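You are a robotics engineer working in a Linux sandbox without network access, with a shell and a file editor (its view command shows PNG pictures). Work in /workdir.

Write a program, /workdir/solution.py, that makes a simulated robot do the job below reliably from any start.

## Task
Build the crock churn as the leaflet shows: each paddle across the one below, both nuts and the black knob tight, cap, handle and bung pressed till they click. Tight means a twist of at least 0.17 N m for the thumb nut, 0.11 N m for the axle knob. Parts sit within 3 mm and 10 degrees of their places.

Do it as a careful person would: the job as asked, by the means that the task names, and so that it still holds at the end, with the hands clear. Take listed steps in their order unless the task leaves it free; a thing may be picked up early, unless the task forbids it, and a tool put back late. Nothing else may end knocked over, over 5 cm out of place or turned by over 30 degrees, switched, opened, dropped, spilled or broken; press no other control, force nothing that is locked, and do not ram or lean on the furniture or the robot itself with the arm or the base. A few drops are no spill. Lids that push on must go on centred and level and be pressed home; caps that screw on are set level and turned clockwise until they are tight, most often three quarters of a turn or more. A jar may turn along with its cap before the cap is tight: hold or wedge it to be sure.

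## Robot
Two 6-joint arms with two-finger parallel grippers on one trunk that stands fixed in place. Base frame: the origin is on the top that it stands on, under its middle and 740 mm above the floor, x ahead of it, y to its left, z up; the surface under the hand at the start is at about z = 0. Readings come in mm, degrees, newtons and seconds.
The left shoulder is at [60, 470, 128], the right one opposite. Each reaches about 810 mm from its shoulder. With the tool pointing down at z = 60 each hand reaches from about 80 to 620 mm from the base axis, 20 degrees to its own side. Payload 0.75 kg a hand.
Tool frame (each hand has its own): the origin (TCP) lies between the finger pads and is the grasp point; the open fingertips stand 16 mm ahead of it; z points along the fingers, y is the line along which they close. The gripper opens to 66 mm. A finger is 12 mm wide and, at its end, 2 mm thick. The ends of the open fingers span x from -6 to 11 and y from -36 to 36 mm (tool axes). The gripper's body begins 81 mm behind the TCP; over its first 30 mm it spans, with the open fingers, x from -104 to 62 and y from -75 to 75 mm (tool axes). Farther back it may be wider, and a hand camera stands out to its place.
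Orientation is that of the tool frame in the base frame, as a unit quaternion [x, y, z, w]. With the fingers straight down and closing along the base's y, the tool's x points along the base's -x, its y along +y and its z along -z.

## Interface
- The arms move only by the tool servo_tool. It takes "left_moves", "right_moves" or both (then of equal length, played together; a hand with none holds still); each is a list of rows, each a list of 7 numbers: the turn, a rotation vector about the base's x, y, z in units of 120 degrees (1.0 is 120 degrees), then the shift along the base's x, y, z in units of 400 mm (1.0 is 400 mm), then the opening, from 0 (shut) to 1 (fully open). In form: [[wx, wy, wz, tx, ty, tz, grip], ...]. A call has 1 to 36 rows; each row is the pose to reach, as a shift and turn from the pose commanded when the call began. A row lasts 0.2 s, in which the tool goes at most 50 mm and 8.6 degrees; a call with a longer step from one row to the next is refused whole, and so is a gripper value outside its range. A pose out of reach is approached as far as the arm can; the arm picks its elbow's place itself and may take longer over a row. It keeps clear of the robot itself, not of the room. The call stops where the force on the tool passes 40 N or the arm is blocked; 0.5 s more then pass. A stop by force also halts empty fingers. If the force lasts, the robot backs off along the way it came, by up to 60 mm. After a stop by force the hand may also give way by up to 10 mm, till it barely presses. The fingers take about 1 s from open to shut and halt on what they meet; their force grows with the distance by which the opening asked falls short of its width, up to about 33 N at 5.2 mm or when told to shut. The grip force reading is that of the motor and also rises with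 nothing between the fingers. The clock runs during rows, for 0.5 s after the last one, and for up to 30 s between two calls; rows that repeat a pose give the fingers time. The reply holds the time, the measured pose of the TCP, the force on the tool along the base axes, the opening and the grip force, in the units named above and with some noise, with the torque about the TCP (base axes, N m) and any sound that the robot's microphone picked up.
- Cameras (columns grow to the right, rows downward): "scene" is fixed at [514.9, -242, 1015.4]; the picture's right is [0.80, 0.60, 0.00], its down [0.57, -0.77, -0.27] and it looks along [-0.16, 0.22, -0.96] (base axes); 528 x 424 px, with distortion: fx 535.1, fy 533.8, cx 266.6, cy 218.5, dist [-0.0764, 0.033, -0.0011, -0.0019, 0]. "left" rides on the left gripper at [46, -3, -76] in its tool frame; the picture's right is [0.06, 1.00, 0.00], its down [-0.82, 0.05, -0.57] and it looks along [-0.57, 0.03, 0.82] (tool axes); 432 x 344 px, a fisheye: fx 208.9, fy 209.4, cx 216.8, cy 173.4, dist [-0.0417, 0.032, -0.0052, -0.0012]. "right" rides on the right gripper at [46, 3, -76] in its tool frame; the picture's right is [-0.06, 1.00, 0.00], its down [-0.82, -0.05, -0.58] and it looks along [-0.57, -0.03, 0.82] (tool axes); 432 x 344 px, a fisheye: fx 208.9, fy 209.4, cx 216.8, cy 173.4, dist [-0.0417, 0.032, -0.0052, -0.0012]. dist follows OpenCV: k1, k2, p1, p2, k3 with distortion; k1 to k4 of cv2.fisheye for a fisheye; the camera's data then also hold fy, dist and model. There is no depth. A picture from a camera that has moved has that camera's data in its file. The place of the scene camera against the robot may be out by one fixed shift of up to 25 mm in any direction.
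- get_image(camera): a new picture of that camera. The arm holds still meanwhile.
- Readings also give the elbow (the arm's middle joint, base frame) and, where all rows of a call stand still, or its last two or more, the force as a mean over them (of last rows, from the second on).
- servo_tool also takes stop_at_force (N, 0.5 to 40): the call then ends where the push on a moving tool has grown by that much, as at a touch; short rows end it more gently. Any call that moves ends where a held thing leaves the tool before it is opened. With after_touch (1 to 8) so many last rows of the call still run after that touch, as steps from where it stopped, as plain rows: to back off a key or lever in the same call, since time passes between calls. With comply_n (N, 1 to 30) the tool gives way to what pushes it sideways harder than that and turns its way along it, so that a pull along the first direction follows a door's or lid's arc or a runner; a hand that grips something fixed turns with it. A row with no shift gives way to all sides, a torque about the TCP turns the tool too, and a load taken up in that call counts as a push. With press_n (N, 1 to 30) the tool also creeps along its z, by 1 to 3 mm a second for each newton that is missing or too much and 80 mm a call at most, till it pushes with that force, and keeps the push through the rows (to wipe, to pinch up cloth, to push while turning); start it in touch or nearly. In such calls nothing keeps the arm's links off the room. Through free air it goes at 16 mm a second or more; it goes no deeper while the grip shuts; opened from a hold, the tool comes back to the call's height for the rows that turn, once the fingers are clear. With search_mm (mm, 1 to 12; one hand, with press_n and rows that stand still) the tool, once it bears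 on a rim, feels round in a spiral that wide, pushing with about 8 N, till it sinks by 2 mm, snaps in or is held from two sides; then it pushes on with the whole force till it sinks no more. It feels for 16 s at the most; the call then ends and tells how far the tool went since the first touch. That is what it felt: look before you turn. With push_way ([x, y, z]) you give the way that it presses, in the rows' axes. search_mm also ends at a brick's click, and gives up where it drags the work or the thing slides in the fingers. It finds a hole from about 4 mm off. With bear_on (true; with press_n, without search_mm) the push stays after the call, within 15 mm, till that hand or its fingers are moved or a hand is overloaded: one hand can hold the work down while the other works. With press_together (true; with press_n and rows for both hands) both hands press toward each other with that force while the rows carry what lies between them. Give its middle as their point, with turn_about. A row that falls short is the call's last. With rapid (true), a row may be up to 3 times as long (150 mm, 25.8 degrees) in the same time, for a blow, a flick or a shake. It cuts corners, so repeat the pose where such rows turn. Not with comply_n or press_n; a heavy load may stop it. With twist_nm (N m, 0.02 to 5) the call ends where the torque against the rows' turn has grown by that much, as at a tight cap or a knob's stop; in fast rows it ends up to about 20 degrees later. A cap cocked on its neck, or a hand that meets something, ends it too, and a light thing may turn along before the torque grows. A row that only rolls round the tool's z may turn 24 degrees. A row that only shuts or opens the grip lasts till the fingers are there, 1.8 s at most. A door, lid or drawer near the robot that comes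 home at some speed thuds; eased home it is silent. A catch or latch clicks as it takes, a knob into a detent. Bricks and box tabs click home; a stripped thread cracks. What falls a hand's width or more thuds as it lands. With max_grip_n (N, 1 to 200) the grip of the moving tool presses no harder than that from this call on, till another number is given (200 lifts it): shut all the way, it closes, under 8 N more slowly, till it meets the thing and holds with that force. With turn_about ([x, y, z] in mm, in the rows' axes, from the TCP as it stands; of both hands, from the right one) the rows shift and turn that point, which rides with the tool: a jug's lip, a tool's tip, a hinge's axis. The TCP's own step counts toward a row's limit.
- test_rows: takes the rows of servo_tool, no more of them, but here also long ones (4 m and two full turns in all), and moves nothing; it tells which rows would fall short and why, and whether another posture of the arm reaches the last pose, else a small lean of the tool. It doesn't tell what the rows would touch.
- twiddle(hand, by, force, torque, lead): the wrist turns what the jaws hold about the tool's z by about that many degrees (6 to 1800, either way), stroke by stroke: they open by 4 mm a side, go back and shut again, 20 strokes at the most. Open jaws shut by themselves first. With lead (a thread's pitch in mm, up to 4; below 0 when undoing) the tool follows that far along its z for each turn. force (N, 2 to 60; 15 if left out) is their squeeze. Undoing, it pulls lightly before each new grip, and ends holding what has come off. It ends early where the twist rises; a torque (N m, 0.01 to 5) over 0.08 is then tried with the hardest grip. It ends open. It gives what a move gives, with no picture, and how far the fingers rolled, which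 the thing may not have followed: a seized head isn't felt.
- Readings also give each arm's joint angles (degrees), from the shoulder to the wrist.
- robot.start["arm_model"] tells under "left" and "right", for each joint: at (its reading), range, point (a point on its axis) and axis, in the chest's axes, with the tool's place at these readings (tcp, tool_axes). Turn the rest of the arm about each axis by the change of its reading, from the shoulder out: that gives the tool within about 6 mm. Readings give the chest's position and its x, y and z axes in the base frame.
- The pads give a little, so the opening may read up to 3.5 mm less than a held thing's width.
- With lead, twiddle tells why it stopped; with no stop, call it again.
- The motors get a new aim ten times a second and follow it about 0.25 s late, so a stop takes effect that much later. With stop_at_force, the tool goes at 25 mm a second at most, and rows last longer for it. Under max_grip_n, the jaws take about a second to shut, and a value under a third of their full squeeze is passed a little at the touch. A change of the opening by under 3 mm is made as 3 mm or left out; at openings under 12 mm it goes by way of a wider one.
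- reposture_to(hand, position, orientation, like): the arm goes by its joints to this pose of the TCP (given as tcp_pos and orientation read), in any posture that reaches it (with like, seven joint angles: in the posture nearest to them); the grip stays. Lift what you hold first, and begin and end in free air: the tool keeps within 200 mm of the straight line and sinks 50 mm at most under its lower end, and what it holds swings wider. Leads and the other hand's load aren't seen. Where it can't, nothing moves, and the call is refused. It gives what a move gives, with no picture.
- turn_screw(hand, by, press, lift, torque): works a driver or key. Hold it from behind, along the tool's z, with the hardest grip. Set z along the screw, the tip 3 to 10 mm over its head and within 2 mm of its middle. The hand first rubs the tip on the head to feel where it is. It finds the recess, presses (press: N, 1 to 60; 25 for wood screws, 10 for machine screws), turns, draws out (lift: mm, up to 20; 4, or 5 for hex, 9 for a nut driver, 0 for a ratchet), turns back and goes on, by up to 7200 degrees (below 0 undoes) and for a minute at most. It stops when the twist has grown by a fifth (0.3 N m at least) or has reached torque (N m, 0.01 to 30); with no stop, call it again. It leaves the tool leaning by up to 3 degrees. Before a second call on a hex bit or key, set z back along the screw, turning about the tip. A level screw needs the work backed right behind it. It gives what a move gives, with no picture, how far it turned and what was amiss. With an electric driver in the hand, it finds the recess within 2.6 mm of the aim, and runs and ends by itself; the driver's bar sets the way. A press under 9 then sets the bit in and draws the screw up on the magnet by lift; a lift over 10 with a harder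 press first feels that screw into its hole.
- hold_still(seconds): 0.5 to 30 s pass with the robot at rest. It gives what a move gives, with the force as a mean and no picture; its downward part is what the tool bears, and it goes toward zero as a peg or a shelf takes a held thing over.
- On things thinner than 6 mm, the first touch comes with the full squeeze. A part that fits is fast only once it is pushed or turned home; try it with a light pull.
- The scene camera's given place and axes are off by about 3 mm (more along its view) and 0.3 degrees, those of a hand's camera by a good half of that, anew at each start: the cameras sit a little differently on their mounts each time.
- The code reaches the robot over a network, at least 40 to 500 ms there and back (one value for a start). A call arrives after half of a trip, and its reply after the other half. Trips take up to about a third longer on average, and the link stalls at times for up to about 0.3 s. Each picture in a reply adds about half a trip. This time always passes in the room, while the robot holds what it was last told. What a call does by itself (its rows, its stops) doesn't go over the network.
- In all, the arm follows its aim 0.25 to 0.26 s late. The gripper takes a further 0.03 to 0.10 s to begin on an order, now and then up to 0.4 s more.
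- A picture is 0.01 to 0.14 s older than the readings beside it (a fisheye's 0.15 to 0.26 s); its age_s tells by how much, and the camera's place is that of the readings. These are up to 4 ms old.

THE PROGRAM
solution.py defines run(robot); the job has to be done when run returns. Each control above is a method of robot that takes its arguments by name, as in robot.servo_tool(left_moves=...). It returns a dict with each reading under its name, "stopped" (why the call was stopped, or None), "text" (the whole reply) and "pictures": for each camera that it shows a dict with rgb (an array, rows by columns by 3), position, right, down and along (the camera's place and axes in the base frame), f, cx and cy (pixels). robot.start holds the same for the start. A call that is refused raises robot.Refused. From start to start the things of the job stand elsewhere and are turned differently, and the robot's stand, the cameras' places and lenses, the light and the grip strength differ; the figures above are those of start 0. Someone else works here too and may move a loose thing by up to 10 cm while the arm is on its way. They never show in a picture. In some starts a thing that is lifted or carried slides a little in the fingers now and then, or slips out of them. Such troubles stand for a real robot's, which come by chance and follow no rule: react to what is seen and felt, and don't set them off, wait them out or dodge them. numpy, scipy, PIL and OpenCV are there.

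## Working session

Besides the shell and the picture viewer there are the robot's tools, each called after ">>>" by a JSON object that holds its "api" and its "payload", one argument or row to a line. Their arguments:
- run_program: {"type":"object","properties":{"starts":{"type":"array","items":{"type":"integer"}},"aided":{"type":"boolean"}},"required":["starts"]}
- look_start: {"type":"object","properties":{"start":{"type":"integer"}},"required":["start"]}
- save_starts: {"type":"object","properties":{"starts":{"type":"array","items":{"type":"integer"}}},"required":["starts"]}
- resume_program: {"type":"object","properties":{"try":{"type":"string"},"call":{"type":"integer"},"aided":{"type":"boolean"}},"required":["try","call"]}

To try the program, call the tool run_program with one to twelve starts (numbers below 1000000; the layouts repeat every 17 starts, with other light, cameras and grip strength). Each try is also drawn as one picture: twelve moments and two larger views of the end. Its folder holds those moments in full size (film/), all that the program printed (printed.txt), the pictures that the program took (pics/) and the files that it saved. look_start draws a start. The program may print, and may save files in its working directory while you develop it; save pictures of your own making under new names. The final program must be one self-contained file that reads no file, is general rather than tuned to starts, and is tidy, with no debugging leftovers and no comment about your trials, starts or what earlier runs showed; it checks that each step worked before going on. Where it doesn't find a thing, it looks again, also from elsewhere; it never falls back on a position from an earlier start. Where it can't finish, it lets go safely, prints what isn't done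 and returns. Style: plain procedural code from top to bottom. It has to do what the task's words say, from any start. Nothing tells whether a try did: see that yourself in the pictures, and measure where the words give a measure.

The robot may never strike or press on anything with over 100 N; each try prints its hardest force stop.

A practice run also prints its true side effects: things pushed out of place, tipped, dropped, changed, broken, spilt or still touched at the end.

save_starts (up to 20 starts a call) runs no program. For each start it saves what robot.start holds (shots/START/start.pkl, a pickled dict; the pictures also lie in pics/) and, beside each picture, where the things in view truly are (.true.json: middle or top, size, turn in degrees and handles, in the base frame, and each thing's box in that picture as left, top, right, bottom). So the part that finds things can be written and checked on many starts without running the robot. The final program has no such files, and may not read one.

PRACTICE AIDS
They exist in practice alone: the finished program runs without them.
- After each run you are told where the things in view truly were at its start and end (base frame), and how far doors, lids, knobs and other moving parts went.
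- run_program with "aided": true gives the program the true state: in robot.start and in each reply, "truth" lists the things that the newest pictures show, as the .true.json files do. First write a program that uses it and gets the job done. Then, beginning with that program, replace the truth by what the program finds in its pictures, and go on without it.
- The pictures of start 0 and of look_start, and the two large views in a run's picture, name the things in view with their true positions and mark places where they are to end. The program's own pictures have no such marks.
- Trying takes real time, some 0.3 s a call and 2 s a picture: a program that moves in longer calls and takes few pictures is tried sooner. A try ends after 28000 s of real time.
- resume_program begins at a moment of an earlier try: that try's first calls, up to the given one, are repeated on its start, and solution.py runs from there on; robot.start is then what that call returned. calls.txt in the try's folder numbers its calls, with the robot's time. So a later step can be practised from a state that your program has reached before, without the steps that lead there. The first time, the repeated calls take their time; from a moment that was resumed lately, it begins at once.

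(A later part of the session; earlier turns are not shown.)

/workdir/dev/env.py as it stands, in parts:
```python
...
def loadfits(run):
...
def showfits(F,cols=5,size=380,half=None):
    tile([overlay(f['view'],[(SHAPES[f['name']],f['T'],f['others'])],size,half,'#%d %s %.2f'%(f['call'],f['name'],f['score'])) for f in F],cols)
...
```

```bash
cd /workdir && ./show 032_start226 1648 1666 200; ./show 032_start226 1766 1925 150 | grep "touch\|see_held\|TROUBLE\|h -7" | head -60; cat > dev/t1.py <<'E'
exec(open('/workdir/dev/env.py').read())
L,F=loadfits('032_start226')
G={}
for f in F:
    if f['call'] in (776,781,787,801,806,832,840,845) and f['name']=='knob' and f['score']>G.get(f['call'],{'score':-1})['score']: G[f['call']]=f
showfits(list(G.values()),4,400,70)
E
python dev/t1.py
```

```text
1649.0 #791 dip h 0.0 at -1.4 err 0.20 -0.60 -> tool [0.9 47.6 136.4 | tilt 0.5 0.1 yaw -99.0] Fz -3 
1651.1 #792 set_jaws 0.0 -> 24.2 
1652.8 #793 roll by 76 roll -77.7 Tz 0.09 gap 24.2 gf 8.8 tool [1.2 45.7 139.0 | tilt 0.6 -0.1 yaw -174.7] 
1654.6 #794 roll by 76 roll -2.3 Tz 0.11 gap 24.2 gf 9.0 tool [2.0 43.2 139.2 | tilt 0.6 -0.1 yaw 109.9] 
1656.3 #795 roll by 76 roll 73.7 Tz 0.10 gap 24.2 gf 9.3 tool [2.2 42.5 139.1 | tilt 0.5 -0.3 yaw 34.0] 
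1657.6 #796 set_jaws 37.0 -> 37.2 
1660.0 #797 go right miss [ 0.  -2.5  2.5] F [1.5, 2.5, -0.5]  
1661.9 #798 roll by -76 roll -1.2 Tz -0.07 gap 37.2 gf 0.0 tool [1.7 40.8 174.0 | tilt 0.6 -0.7 yaw 108.8] 
1663.6 #799 roll by -76 roll -77.3 Tz -0.09 gap 37.2 gf 0.0 tool [2.6 39.4 175.1 | tilt 0.8 -1.0 yaw -175.0] 
1665.3 #800 roll by -76 roll -153.8 Tz -0.12 gap 37.2 gf 0.1 tool [3.0 41.4 170.1 | tilt 0.5 -0.6 yaw -98.4] 
1665.3 #801 see_landmark 0.79 [322.9 -61.  134.5  11.2]
1665.3 #801 see_built knob 0.29 [0.0 45.5 123.1 | tilt 0.0 0.0 yaw 0.0]
TROUBLE the knob is not on its thread @ 1665.3 #801 put_in/screw_home/straddle []
Trouble with the knob: the knob is not on its thread.
1766.3 #848 see_held knob 0.71 [ 3.02 -0.09 16.05] rot [  0.2  -0.3 150. ] gap 23.2
1770.2 #849 dip h -7.0 at 0.4 err -0.16 -0.10 -> [-0.1 45.3 126.2 | tilt 0.1 -0.3 yaw -45.1] Fz 7 
1770.2 #849 touch knob 0 0 -> 8.4 (entry 8.0)
1772.8 #851 see_held knob 0.58 [ 3.07 -0.1  15.96] rot [  0.2  -0.5 150. ] gap 23.2
1776.5 #852 dip h -7.0 at 0.5 err 0.46 -0.18 -> [-0.6 47.0 126.3 | tilt 0.1 -0.1 yaw -45.0] Fz 5 
1776.5 #852 touch knob 1.1 0 -> 8.5 (entry 8.0)
1778.4 #854 see_held knob 0.72 [ 3.04 -0.11 16.  ] rot [  0.3  -0.6 150. ] gap 23.2
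1782.1 #855 dip h -7.0 at 0.2 err -0.56 -0.21 -> [0.2 43.8 126.0 | tilt 0.2 0.2 yaw -45.1] Fz 6 
1782.1 #855 touch knob -1.1 0 -> 8.2 (entry 8.0)
1784.4 #857 see_held knob 0.68 [ 2.97 -0.13 15.97] rot [  0.   -0.7 150. ] gap 23.2
1788.0 #858 dip h -7.0 at 0.3 err 0.18 0.68 -> [1.7 46.2 126.1 | tilt -0.2 0.0 yaw -44.8] Fz 4 
1788.0 #858 touch knob 0 1.1 -> 8.3 (entry 8.0)
1790.0 #860 see_held knob 0.64 [ 2.96 -0.12 16.07] rot [  0.   -0.8 150. ] gap 23.2
1794.0 #861 dip h -7.0 at 0.3 err 0.03 0.04 -> [-1.0 45.2 126.1 | tilt 0.6 0.2 yaw -44.7] Fz 7 
1794.0 #861 touch knob 0 -1.1 -> 8.3 (entry 8.0)
1796.5 #863 see_held knob 0.64 [ 3.09 -0.15 16.02] rot [  0.5  -1.  150. ] gap 23.2
1800.2 #864 dip h -7.0 at 0.1 err 0.58 0.39 -> [0.2 46.2 125.9 | tilt 0.5 -0.3 yaw -44.8] Fz 5 
1800.2 #864 touch knob 0 0 -> 8.1 (entry 8.0)
1802.5 #866 see_held knob 0.63 [ 2.93 -0.16 16.14] rot [  0.3  -1.1 150. ] gap 23.2
1806.1 #867 dip h -7.0 at 0.2 err -0.19 0.21 -> [-0.3 47.3 126.0 | tilt 0.8 -0.6 yaw -45.0] Fz 3 
1806.1 #867 touch knob 2 0 -> 8.2 (entry 8.0)
1808.5 #869 see_held knob 0.74 [ 2.84 -0.15 16.27] rot [  0.2  -1.2 150. ] gap 23.2
1812.3 #870 dip h -7.0 at -0.1 err 0.36 -0.68 -> [-0.2 43.7 125.7 | tilt 0.8 0.6 yaw -45.0] Fz 2 
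1812.3 #870 touch knob -2 0 -> 7.9 (entry 8.0)
TROUBLE the knob does not go on @ 1814.7 #871 put_in/engage []
1821.9 #874 see_held knob 0.75 [ 2.87 -0.1  16.13] rot [ -1.2  -0.3 150. ] gap 23.2
1849.8 #889 see_held knob 0.75 [ 2.64 -0.09 18.63] rot [ -1.4  -0.2 135. ] gap 23.2
1855.3 #891 see_held knob 0.73 [ 2.74 -0.09 18.5 ] rot [ -1.3  -0.1 135. ] gap 23.2
1860.3 #894 see_held knob 0.60 [ 2.78 -0.13 18.41] rot [ -0.9  -0.3 135. ] gap 23.2
1863.9 #895 dip h -7.0 at 0.2 err -0.45 0.16 -> [0.3 45.1 126.0 | tilt 0.3 -0.1 yaw -30.0] Fz 6 
1863.9 #895 touch knob 0 0 -> 8.2 (entry 8.0)
1866.3 #897 see_held knob 0.71 [ 2.71 -0.15 18.42] rot [ -0.8  -0.5 135. ] gap 23.2
1870.0 #898 dip h -7.0 at 0.2 err -0.69 -0.53 -> [-0.3 44.6 126.0 | tilt 0.7 -0.2 yaw -29.9] Fz 11 
1870.0 #898 touch knob 0 0 -> 8.2 (entry 8.0)
1872.4 #900 see_held knob 0.69 [ 2.65 -0.13 18.64] rot [ -0.4  -0.7 135.1] gap 23.2
1876.2 #901 dip h -7.0 at 0.3 err -0.26 0.16 -> [-0.1 46.3 126.1 | tilt 1.0 -0.8 yaw -29.8] Fz 4 
1876.2 #901 touch knob 1.1 0 -> 8.3 (entry 8.0)
1878.6 #903 see_held knob 0.65 [ 2.78 -0.17 18.4 ] rot [ -0.1  -0.9 135.1] gap 23.2
1887.3 #906 dip h -7.0 at 0.3 err 0.15 -0.59 -> [-0.3 44.4 126.1 | tilt -0.1 0.3 yaw -30.1] Fz 4 
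1887.3 #906 touch knob -1.1 0 -> 8.3 (entry 8.0)
1889.7 #908 see_held knob 0.78 [ 2.64 -0.18 18.56] rot [ -0.7  -1.  135.1] gap 23.2
1893.6 #909 dip h -7.0 at 0.2 err -0.36 -0.57 -> [0.6 45.3 126.0 | tilt -0.3 0.9 yaw -30.2] Fz 4 
1893.6 #909 touch knob 0 1.1 -> 8.2 (entry 8.0)
1895.9 #911 see_held knob 0.74 [ 2.66 -0.18 18.58] rot [ -0.5  -1.2 135.1] gap 23.2
1899.5 #912 dip h -7.0 at 0.3 err -0.04 0.37 -> [-0.7 45.2 126.1 | tilt 0.3 0.2 yaw -30.1] Fz 5 
1899.5 #912 touch knob 0 -1.1 -> 8.3 (entry 8.0)
1902.0 #914 see_held knob 0.74 [ 2.7  -0.16 18.68] rot [ -0.3  -1.2 135.1] gap 23.2
1905.7 #915 dip h -7.0 at 0.2 err 0.29 0.37 -> [0.3 45.9 126.0 | tilt 0.2 0.3 yaw -30.2] Fz 6 
1905.7 #915 touch knob 0 0 -> 8.2 (entry 8.0)
1908.0 #917 see_held knob 0.70 [ 2.66 -0.18 18.59] rot [ -0.4  -1.5 135.2] gap 23.2
1911.8 #918 dip h -7.0 at 0.3 err 1.35 -0.05 -> [-0.9 48.7 126.1 | tilt 0.7 -0.4 yaw -30.1] Fz 5 
1911.8 #918 touch knob 2 0 -> 8.3 (entry 8.0)
1914.2 #920 see_held knob 0.67 [ 2.79 -0.2  18.41] rot [ -0.1  -1.5 135.1] gap 23.2
1917.8 #921 dip h -7.0 at 0.1 err 0.15 0.16 -> [0.6 43.7 126.0 | tilt 0.3 0.5 yaw -29.9] Fz 4 
1917.8 #921 touch knob -2 0 -> 8.2 (entry 8.0)
TROUBLE the knob does not go on @ 1920.3 #922 put_in/engage []
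```

View /workdir/pics/a.png

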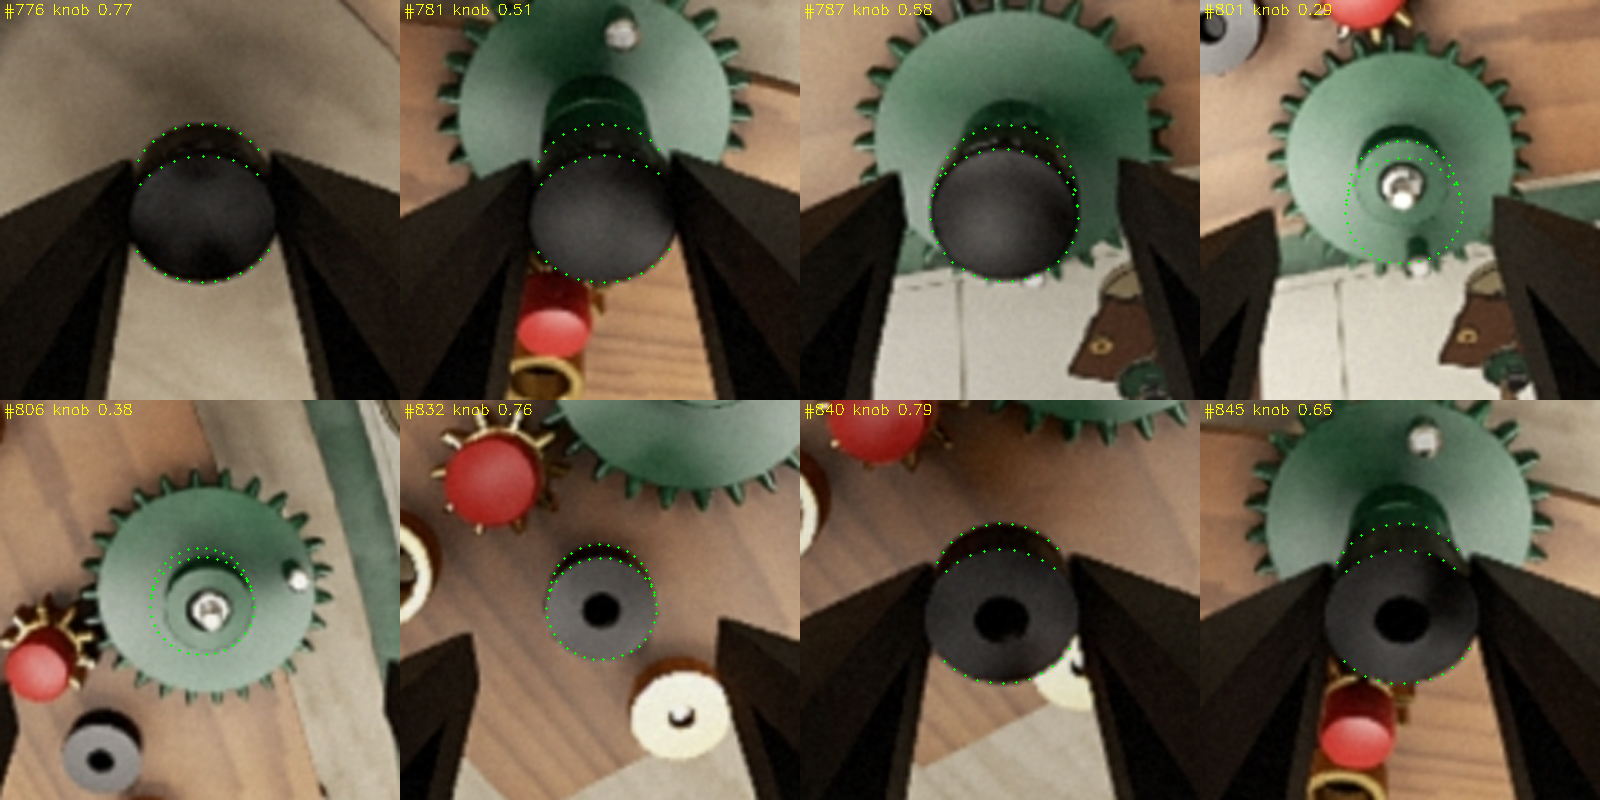

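```bash
cd /workdir; ls; wc -l src/*.py; cat mk; cat dev/u.py
```

```text
__pycache__
ck
dev
lib0.py
mk
pics
runs
shots
show
solution.py
src
start0
sum
  204 src/10_motion.py
  236 src/20_vision.py
   53 src/30_shapes.py
  191 src/40_world.py
  239 src/50_plan.py
  212 src/60_grasp.py
  195 src/65_survey.py
  345 src/70_build.py
  117 src/80_run.py
 1792 total
#!/bin/sh
cd /workdir; cat src/*.py dev/truthworld.py dev/spy.py dev/h.py dev/$1.py > solution.py; python -m py_compile solution.py
_run=run
def _L(): return ' '.join('%s %.2f %s'%(t['name'],t.get('score',0),(inv(base())@where(t))[:3,3].round().astype(int).tolist()+[round(np.degrees(yaw_of(inv(base())@where(t))))]) for t in S['things'] if t['state']=='lying')
traced('survey',lambda r,*a:'cpu %.0f %s'%(time.process_time(),_L()))
traced('find_ground',lambda r,v:'%s board %s leaflet %s'%(r,B(where(part('board'))),B(where(part('leaflet')))))
traced('get_bearings',lambda r,v:'board %s leaflet %s'%(B(where(part('board'))),B(where(part('leaflet')))))
traced('look_at_seat',lambda r,j:'%.2f %s'%(r[0],B(where(r[1]))))
traced('calibrate',lambda r,h:'%s %.2f %s'%(h,r[1],np.degrees(S['x'][SLOT[h]:][:9]).round(1)))
traced('recover',lambda r,j,t,d:'%s finished %s'%(j['thing']['state'],j['finished']))
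traced('plan_way',lambda r,t,j:'%s %s cost %.0f %s'%(t['name'],r.get('hand'),r['cost'],'relay gap %.0f'%r['gap'] if 'spot' in r else ''))
_put_in=put_in; _recover=recover; _insist=insist
def loud(f):
    def g(*a):
        try: return f(*a)
        except Exception as e:
            tb=[x.name for x in traceback.extract_tb(e.__traceback__) if x.name not in('g',)]
            print('TROUBLE',repr(e) if not isinstance(e,Trouble) else e,'@',now(),'#%d'%(len(LOG)-1),'/'.join(tb),extra(S['reply'])); raise
    return g
put_in=loud(_put_in); recover=loud(_recover)
def insist(job,todo):
    print('-----',14-len(todo),job['name']); r=_insist(job,todo)
    if r and CK: S['todo']=todo[1:]; checkpoint(job['name'])
    return r
def run(robot):
    robot=Spy(robot)
    try:
        if robot.start['time_s']>0:
            S['robot']=robot; restore(robot); S['calls0']=0; todo=S['todo']
            for j in todo: j['finish']=globals()[j['finish']] if isinstance(j['finish'],str) else j['finish']
            while len(todo)>LEFT and insist(todo[0],todo): todo.pop(0)
            for h in HANDS: park(h)
        else: _run(robot)
        look('scene')
    except Exception: print(traceback.format_exc()); _print('CRASH',traceback.format_exc()[-300:])
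    finally: dump()
def checkpoint(tag):
    d={k:v for k,v in S.items() if k not in('robot',)}; d['todo']=[dict(j,finish=j['finish'].__name__) for j in d['todo']]
    n=max(i for i,x in enumerate(LOG) if 'left_tcp_pos' in x[2])
    pickle.dump(d,open('/workdir/ck/%s.pkl'%key(S['reply']),'wb')); print('== CHECKPOINT',tag,'call',n,'t',now())
CK=True; LEFT=0
traced('find_stud',lambda r,j:'%s'%part('crock')['pose'][:2,3])
```

```bash
cd /workdir; cat src/10_motion.py src/20_vision.py
```

```text
from itertools import product

import numpy as np
from numpy.linalg import inv
import cv2
from scipy.spatial.transform import Rotation
from scipy.optimize import least_squares

HANDS = ('left', 'right')
UP = np.array([0., 0., 1.])
LINK_TO_TOOL = np.array([[0., 0, 1], [0, 1, 0], [-1, 0, 0]])
STICTION = np.radians([.33, .7, .45, .25, .2, .35])      # first guess of each joint's dead band
STIFFNESS = 160                                         # of shoulder and elbow, in N m a radian
S = {}                                                  # all that is known about this job


class Trouble(Exception):
    pass


def turn(w):
    return Rotation.from_rotvec(w).as_matrix()


def rotvec(R):
    return Rotation.from_matrix(R).as_rotvec()


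def about(axis, a):
    c, s = np.cos(a), np.sin(a)
    i, j = (axis + 1) % 3, (axis + 2) % 3
    R = np.eye(3)
    R[i, i], R[i, j], R[j, i], R[j, j] = c, -s, s, c
    return R


def wrap(a, period=2 * np.pi):
    return (a + period / 2) % period - period / 2


def norm(v):
    return float(np.linalg.norm(v))


def first(pair):
    return pair[0]


def new_arm(start, hand):
    model = start['arm_model'][hand]
    pts = np.array(model['point']) + start['chest position']
    tcp = np.array(model['tcp']) + start['chest position']
    S[hand] = dict(shoulder=pts[1], links=(norm(pts[3] - pts[1]), norm(pts[5] - pts[3]), norm(tcp - pts[5])),
                   grip=1., held=None, rest=None, lost=True, lag=np.column_stack([np.zeros(6), STICTION]),
                   lag_cov=np.array([np.diag([.015, d * .3]) ** 2 for d in STICTION]))
    S[hand]['q'] = S[hand]['aim'] = joints(hand, *read_pose(start, hand))


def read_pose(reply, hand):
    return np.array(reply[hand + '_tcp_pos'], float), Rotation.from_quat(reply[hand + '_orientation']).as_matrix()


def chain(hand, q):
    """Elbow, wrist, TCP and tool axes for the angles: azimuth, lift, bend, twist, pitch, roll."""
    upper, fore, tool = S[hand]['links']
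    R = about(2, q[0]) @ about(1, -q[1])
    elbow = S[hand]['shoulder'] + upper * R[:, 0]
    R = R @ about(1, q[2])
    wrist = elbow + fore * R[:, 0]
    R = R @ about(0, q[3]) @ about(1, q[4]) @ about(0, q[5])
    return elbow, wrist, wrist + tool * R[:, 0], R @ LINK_TO_TOOL


def joints(hand, p, R):
    """Inverse of chain; a place out of reach gives a straight arm."""
    upper, fore, tool = S[hand]['links']
    w = p - tool * R[:, 2] - S[hand]['shoulder']
    d = min(norm(w), upper + fore - 1e-3)
    azimuth = np.arctan2(w[1], w[0])
    lift = np.arctan2(w[2], np.hypot(w[0], w[1])) + np.arccos((upper ** 2 + d ** 2 - fore ** 2) / (2 * upper * d))
    bend = np.arccos((d ** 2 - upper ** 2 - fore ** 2) / (2 * upper * fore))
    W = (about(2, azimuth) @ about(1, bend - lift)).T @ R @ LINK_TO_TOOL.T
    return np.array([azimuth, lift, bend, np.arctan2(W[1, 0], -W[2, 0]), np.arccos(np.clip(W[0, 0], -1, 1)),
                     np.arctan2(W[0, 1], W[0, 2])])


def note(reply):
    S['reply'] = reply
    S['clicked'] = S.get('clicked') or any(word in str(reply.get('heard')) for word in ('click', 'snap'))
    for hand in HANDS:
        S[hand].update(q=joints(hand, *read_pose(reply, hand)), gap=reply[hand + '_finger_gap'])
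    return reply


def fell_short(reply):
    return bool(reply['stopped']) or any('out of reach' in key for key in reply)


def grips_it(hand):
    width = S[hand]['held']['shape']['width']
    return S[hand]['gap'] > max(width - 6, width / 3)


def send(hand, aims, grips=None, **options):
    """Play joint aims as rows, in as many calls as they need."""
    arm = S[hand]
    grips = [arm['grip']] * len(aims) if grips is None else grips
    rows, (p0, R0) = [], chain(hand, arm['aim'])[2:]
    for i, (aim, grip) in enumerate(zip(aims, grips)):
        p, R = chain(hand, aim)[2:]
        rows.append([*(rotvec(R @ R0.T) / np.radians(120)).tolist(), *((p - p0) / 400).tolist(), float(grip)])
        if i == len(aims) - 1 or len(rows) == 36 or np.abs(rows[-1][:6]).max() > .8:
            reply = note(S['robot'].servo_tool(**{hand + '_moves': rows}, **options))
            arm['aim'], arm['grip'], rows, p0, R0 = aim, grip, [], p, R
            if fell_short(reply):
                lose_aim(hand)
                break
    if arm['held'] and not grips_it(hand):
        raise Trouble('the %s slipped out of the fingers' % arm['held']['name'])
    return reply


def lose_aim(hand):
    """After a call that moved the aim by itself, it is known only roughly until the next reposture."""
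    S[hand].update(aim=S[hand]['q'].copy(), lost=True, rest=None)


def reposture(hand, q):
    """Go by the joints to q, in free air. From then on the commanded pose is known exactly."""
    arm = S[hand]
    aim = q + arm['lag'][:, 0]
    p, R = chain(hand, aim)[2:]
    reply = note(S['robot'].reposture_to(hand=hand, position=p.tolist(), orientation=Rotation.from_matrix(R).as_quat().tolist()))
    arm['aim'], arm['lost'], arm['rest'] = aim, False, None
    if fell_short(reply):
        lose_aim(hand)
    return reply


def learn_lag(hand, lag, way, travel):
    """A moving joint trails its aim by an offset plus a dead band; keep both up to date."""
    arm = S[hand]
    if np.abs(lag - arm['lag'][:, 0] - way * arm['lag'][:, 1]).max() > np.radians(2.2):
        return
    for j in range(6):
        cov = arm['lag_cov'][j]
        cov += np.diag([2e-4 + (.003, .04, .04, .003, .005, .003)[j] * travel, 1e-4 + .002 * travel]) ** 2
        if way[j]:
            H = np.array([1., way[j]])
            gain = cov @ H / (H @ cov @ H + 1.6e-3 ** 2)
            arm['lag'][j] += gain * (lag[j] - H @ arm['lag'][j])
            cov -= np.outer(gain, H @ cov)
    arm['lag'][:, 0] = np.clip(arm['lag'][:, 0], -.045, .045)
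    arm['lag'][:, 1] = np.clip(arm['lag'][:, 1], .3 * STICTION, 2 * STICTION)


def follow(hand, path, learn=True, grip=None, shift=0., **options):
    """Take the joints along a path, leading each by its dead band in the way it is to go, then ease the lead."""
    arm = S[hand]
    start = arm['q']
    lead, at, way, aims, arm['rest'] = arm['aim'] - start + shift, start.copy(), np.zeros(6), [], None
    for q in path:
        moves = np.abs(q - at) > np.radians([.03, .03, .05, .1, .1, .15])
        way[moves] = np.sign(q - at)[moves]
        at[moves] = q[moves]
        lead[moves] = (arm['lag'][:, 0] + way * arm['lag'][:, 1])[moves]
        aims.append(at + lead)
    aims = spaced(hand, aims)
    aims += aims[-1:] * 2 + [aims[-1] - .7 * way * arm['lag'][:, 1]]
    reply = send(hand, aims, None if grip is None else [grip] * len(aims), **options)
    if learn and not arm['lost']:
        learn_lag(hand, aims[-2] - arm['q'], way * (np.abs(arm['q'] - start) > np.array([.012, .012, .012, .004, .004, .004])), np.abs(path[-1] - start)[1:3].max())
    return reply


def spaced(hand, aims):
    """Put in more rows where a step would be too long."""
    out, last = [], S[hand]['aim']
    for aim in aims:
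        (p0, R0), (p1, R1) = chain(hand, last)[2:], chain(hand, aim)[2:]
        n = int(max(norm(p1 - p0) / 46, np.degrees(norm(rotvec(R1 @ R0.T))) / 8.2)) + 1
        out += [last + (aim - last) * (i + 1) / n for i in range(n)]
        last = aim
    return out


def eased(n):
    parts = np.ones(n) if n < 3 else np.r_[.5, np.ones(n - 1), .5]
    return np.cumsum(parts) / parts.sum()


def line(hand, q0, q1, step):
    """Joint path that takes the TCP straight from q0 to q1, easing in and out."""
    (p0, R0), (p1, R1) = chain(hand, q0)[2:], chain(hand, q1)[2:]
    swing = max(abs(q1[5] - q0[5] - q1[0] + q0[0]), norm(rotvec(R1 @ R0.T)))
    n = int(max(norm(p1 - p0) / step, np.degrees(swing) / 7.5)) + 1
    return [joints(hand, p0 + f * (p1 - p0), chain(hand, q0 + f * (q1 - q0))[3]) for f in eased(n)]


def arc(hand, q0, q1, step):
    """Joint path on which all joints turn evenly."""
    ends = [chain(hand, q0 + f * (q1 - q0))[2:] for f in np.linspace(0, 1, 7)]
    n = max(max(norm(b[0] - a[0]) / step, np.degrees(norm(rotvec(b[1] @ a[1].T))) / 7.5) for a, b in zip(ends, ends[1:]))
    return [q0 + f * (q1 - q0) for f in eased(int(6 * n) + 1)]


# ---------------------------------------------------------------- pictures and edge fits

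def pose(p=(0, 0, 0), R=np.eye(3)):
    T = np.eye(4)
    T[:3, :3], T[:3, 3] = R, p
    return T


def flat(x=0., y=0., z=0., yaw=0.):
    return pose((x, y, z), about(2, yaw))


def apply(T, P):
    return np.asarray(P, float) @ T[:3, :3].T + T[:3, 3]


def yaw_of(T):
    return np.arctan2(T[1, 0], T[0, 0])


def nudged(T, d):
    """T shifted by d[:3] and turned by d[3:], both in its own axes."""
    return T @ pose(d[:3], turn(d[3:]))


def apart(A, B):
    """The nudge that takes A to B."""
    D = inv(A) @ B
    return np.r_[D[:3, 3], rotvec(D[:3, :3])]


def camera_pose(pic):
    return pose(pic['position'], Rotation.from_matrix(np.column_stack([pic['right'], pic['down'], pic['along']])).as_matrix())


def pixels(view, X):
    """Pixels of points given in the camera's axes."""
    k, x, y, z = view['dist'], X[..., 0], X[..., 1], X[..., 2]
    if view['model'] == 'fisheye':
        r = np.hypot(x, y) + 1e-9
        t = np.arctan2(r, z)
        t2 = t * t
        s = t * (1 + t2 * (k[0] + t2 * (k[1] + t2 * (k[2] + t2 * k[3])))) / r
        a, b = x * s, y * s
    else:
        x, y = x / z, y / z
        r = x * x + y * y
        s = 1 + r * (k[0] + r * (k[1] + r * k[4]))
        a, b = x * s + 2 * k[2] * x * y + k[3] * (r + 2 * x * x), y * s + k[2] * (r + 2 * y * y) + 2 * k[3] * x * y
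    return np.stack([view['f'] * a + view['cx'], view['fy'] * b + view['cy']], -1)


def sample(image, uv, how=cv2.INTER_LINEAR):
    uv = np.asarray(uv, np.float32)
    if uv.ndim == 2:
        return sample(image, uv[None], how)[0] if len(uv) else np.zeros((0,) + image.shape[2:])
    return cv2.remap(image, uv[..., 0], uv[..., 1], how)


def as_view(pic):
    """A picture with a mask of where the lens shows anything."""
    lit = cv2.blur(pic['rgb'].max(2), (5, 5)) > 6
    v, u = np.indices(lit.shape)
    out = np.hypot(u - pic['cx'], v - pic['cy'])
    clear = (out < np.percentile(out[lit], 99.5) - 4) | (pic['model'] != 'fisheye')
    clear[:4] = clear[-4:] = clear[:, :4] = clear[:, -4:] = False
    return dict(pic, image=pic['rgb'].astype(np.float32), clear=clear.astype(np.uint8))


def finger_lines(gap, side):
    """Corners of a finger's outline as its camera sees it: outer ridge, tip, inner edge."""
    return np.array([(15.7, 17.7, -20), (8.5, 2.3, 16), (8.5, 0, 16), (-1.15, 0, 16), (-18.5, 4.9, -30)]) * (1, side, 1) + (
        0, side * gap / 2, 0)


def hide_fingers(view, mount, gap):
    for side in (-1, 1):
        c = finger_lines(gap, side)
        c = np.vstack([c[0] + (8, side * 70, -12), c[0] + (8, side * 3, -12), c, c[4] + (c[4] - c[3]) * .9])
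        uv = pixels(view, apply(inv(mount), np.vstack([np.linspace(a, b, 6) for a, b in zip(c, c[1:])])))
        far = view['cx'] + side * 400
        uv = np.vstack([(far, uv[0, 1]), uv, (uv[-1, 0], 400), (far, 400)]).round().astype(np.int32)
        cv2.fillPoly(view['clear'], [uv], 0)
        cv2.polylines(view['clear'], [uv], True, 0, 5)


def rod(r, z0, z1, x=0., y=0., bore=0., rims=2):
    return dict(at=np.array([x, y]), r=r, z=(z0, z1), bore=bore, rims=rims)


def block(hx, hy, z0, z1, x=0., y=0.):
    return dict(at=np.array([x, y]), half=np.array([hx, hy]), z=(z0, z1))


def ring(r, z, x=0., y=0.):
    """Edge points of a level circle: place and tangent."""
    a = np.linspace(0, 2 * np.pi, int(8 + 2.2 * r), endpoint=False)
    return np.column_stack([x + r * np.cos(a), y + r * np.sin(a), z + 0 * a, -np.sin(a), np.cos(a), 0 * a])


def stroke(a, b):
    a, b = np.array(a, float), np.array(b, float)
    n = max(1, int(norm(b - a) / 2.6))
    return np.column_stack([a + np.outer((np.arange(n) + .5) / n, b - a), np.tile((b - a) / norm(b - a), (n, 1))])


def frame(hx, hy, z, x=0., y=0.):
    c = [(x + i * hx, y + j * hy, z) for i, j in ((-1, -1), (1, -1), (1, 1), (-1, 1))]
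    return np.vstack([stroke(c[i - 1], c[i]) for i in range(4)])


def shaded(solids, P, eye):
    """Which of the points P the solids hide from the eye."""
    D, out = eye - P + 1e-9, np.zeros(len(P), bool)
    for s in solids:
        ends = (np.array([s['z'][0] + .15, s['z'][1] - .15])[:, None] - P[:, 2]) / D[:, 2]
        t0, t1 = np.maximum(ends.min(0), 0), np.minimum(ends.max(0), 1)
        p, d = P[:, :2] - s['at'], D[:, :2]
        if 'r' in s:
            nearest = np.clip(-(p * d).sum(1) / (d * d).sum(1), t0, t1)
            far = [np.hypot(*(p + t[:, None] * d).T) for t in (nearest, t0, t1)]
            out |= (t0 < t1) & (far[0] < s['r'] - .15) & (np.maximum(far[1], far[2]) > s['bore'] + .15 * (s['bore'] > 0))
        else:
            ends = (np.array([-1, 1])[:, None, None] * (s['half'] - .15) - p) / d
            out |= np.maximum(t0, ends.min(0).max(1)) < np.minimum(t1, ends.max(0).min(1))
    return out


def outline(shape, eye):
    """The edges of a shape that can be seen from the eye, given in the shape's own axes."""
    edges = list(shape.get('marks', []))
    for s in shape['solids']:
        (x, y), (z0, z1) = s['at'], s['z']
        if 'r' in s:
            edges += [ring(s['r'], z, x, y) for z in s['z'][:s['rims']]] + ([ring(s['bore'], z1, x, y)] if s['bore'] else [])
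            d = eye[:2] - s['at']
            sides = [np.arctan2(d[1], d[0]) + i * np.arccos(s['r'] / norm(d)) for i in (-1, 1) if norm(d) > 1.2 * s['r']]
            corners = [s['at'] + s['r'] * np.array([np.cos(a), np.sin(a)]) for a in sides]
        else:
            edges += [frame(*s['half'], z, x, y) for z in s['z']]
            corners = [s['at'] + s['half'] * (i, j) for i in (-1, 1) for j in (-1, 1)]
        edges += [stroke((*c, z0), (*c, z1))[1::2] for c in corners]
    E = np.vstack(edges)
    return E[~shaded(shape['solids'] + shape.get('unseen', []), E[:, :3], eye)]


def seen_edges(view, shape, T, others=()):
    """Edge points of a shape at T (camera axes) that nothing hides, with their pixels and normals in the picture."""
    E = outline(shape, inv(T)[:3, 3])
    for other, U in others:
        E = E[~shaded(other['solids'] + other.get('unseen', []), apply(inv(U) @ T, E[:, :3]), inv(U)[:3, 3])]
    uv = pixels(view, apply(T, E[:, :3]))
    along = pixels(view, apply(T, E[:, :3] + .1 * E[:, 3:])) - uv
    normal = along[:, ::-1] * (1, -1) / (np.linalg.norm(along, axis=1)[:, None] + 1e-12)
    ok = sample(view['clear'], uv, cv2.INTER_NEAREST) > 0
    return E[ok, :3], uv[ok], normal[ok]


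def nearest_edges(view, uv, normal, reach):
    """How far along each normal the picture's edge lies, and how strong it is."""
    s = np.arange(-np.ceil(reach) - 1, np.ceil(reach) + 1.1, .5)
    line = uv[:, None] + s[:, None] * normal[:, None]
    side = .8 * normal[:, None, ::-1] * (1, -1)
    profile = sum(sample(view['image'], line + i * side, cv2.INTER_CUBIC) for i in (-1, 0, 1)) / 3
    g = np.linalg.norm(profile[:, 2:] - profile[:, :-2], axis=2)
    peak = (g[:, 1:-1] >= g[:, :-2]) & (g[:, 1:-1] > g[:, 2:])
    worth = np.where(peak, np.sqrt(g[:, 1:-1]) * np.exp(-.5 * (s[2:-2] / reach) ** 2), 0)
    i, k = worth.argmax(1) + 1, np.arange(len(uv))
    a, b, c = g[k, i - 1], g[k, i], g[k, i + 1]
    return s[i + 1] + .25 * np.clip((a - c) / (a - 2 * b + c - 1e-9), -2, 2), b * (worth.max(1) > 0)


def fit(view, shape, T, spread, others=(), reaches=(4, 3, 2, 1.5, 1.2), prior=None):
    """Fit a shape to the picture from T (camera axes). spread is how far it may be from the prior pose, per
    axis of nudged. Gives the pose, what the picture tells about it, and the share of its edges that were met."""
    prior = T if prior is None else prior
    stiff = np.diag(1 / np.square(spread)) if np.ndim(spread) == 1 else inv(spread)
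    for reach in reaches:
        P, uv, normal = seen_edges(view, shape, T, others)
        if len(P) < 8:
            return T, np.zeros((6, 6)), 0.
        off, strength = nearest_edges(view, uv, normal, reach)
        J = np.column_stack([((pixels(view, apply(nudged(T, d), P)) - uv) * normal).sum(1) / 1e-3 for d in np.eye(6) * 1e-3])
        d, back = np.zeros(6), apart(T, prior)
        for _ in range(6):
            w = np.clip((strength - 5) / 25, 0, 1) / (1 + ((off - J @ d) / (.25 * reach)) ** 2) / .5 ** 2
            told = J.T @ (J * w[:, None])
            d = np.linalg.solve(told + stiff, J.T @ (w * off) + stiff @ back)
        T = nudged(T, d)
    met = np.clip((strength - 5) / 10, 0, 1) * np.exp(-.5 * ((off - J @ d) / .6) ** 2)
    return T, told, float(met.sum() / (len(met) + 5))


def ortho(view, C, centre, half, step):
    """The picture laid on the level plane through centre, and where it is clear. Rows run along y."""
    g = np.arange(-half, half + 1) * step
    X = apply(inv(C), centre + np.stack([*np.meshgrid(g, g), np.zeros((len(g), len(g)))], -1))
    uv = pixels(view, X)
    return sample(view['image'], uv), sample(view['clear'], uv, cv2.INTER_NEAREST) * (X[..., 2] > 0)


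def tiles(T, half, radius):
    """The middles of squares, at most radius from middle to edge, that cover a rectangle round T."""
    return apply(T, [(x, y, 0) for x, y in product(*[np.linspace(-h, h, 2 * int(h / radius) + 3)[1::2] for h in half])])


def search(view, C, shape, guess, radius, yaws, most=3):
    """The likeliest places of an upright shape within radius of the guess, by the run of its edges."""
    eye, centre = C[:3, 3], guess[:3, 3] + shape['face'] * UP
    grain = norm(eye - centre) / view['f']
    step = max(.8 * grain, shape['size'] / 45)
    kernels = []
    for yaw in yaws:
        T = flat(*guess[:3, 3], yaw)
        E = outline(shape, apply(inv(T), eye))
        a, b = [(eye + (P - eye) * (centre[2] - eye[2]) / (P[:, 2:] - eye[2]) - centre)[:, :2] / step
                for P in (apply(T, E[:, :3]), apply(T, E[:, :3] + E[:, 3:]))]
        kernels.append((a.round().astype(int), np.round(np.arctan2(*(b - a).T[::-1]) * 12 / np.pi).astype(int) % 12))
    n, rim = int(radius / step) + 1, max(np.abs(k[0]).max() for k in kernels)
    image, clear = ortho(view, C, centre, n + rim, step)
    gx, gy = [cv2.Sobel(image, cv2.CV_32F, *d) * grain / step / 8 for d in ((1, 0), (0, 1))]
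    c, s = (gy * gy - gx * gx).sum(2), -2 * (gx * gy).sum(2)
    runs = [np.sqrt(np.maximum(c * np.cos(a) + s * np.sin(a) - .5 * np.hypot(c, s), 0) * 2) for a in np.arange(12) * np.pi / 6]
    runs = [np.where(clear, g / (g + 10), .2).astype(np.float32) for g in runs]
    score = np.array([sum(runs[k][rim + y:rim + y + 2 * n + 1, rim + x:rim + x + 2 * n + 1] for (x, y), k in zip(*kernel))
                      / len(kernel[1]) for kernel in kernels])
    best, found = score.max(0), []
    for _ in range(most):
        y, x = np.unravel_index(best.argmax(), best.shape)
        if best[y, x] > 0:
            found.append((float(best[y, x]), flat(*(guess[:3, 3] + step * np.array([x - n, y - n, 0])),
                                                  yaws[score[:, y, x].argmax()])))
        cv2.circle(best, (int(x), int(y)), int(10 / step) + 1, 0, -1)
    return found
```

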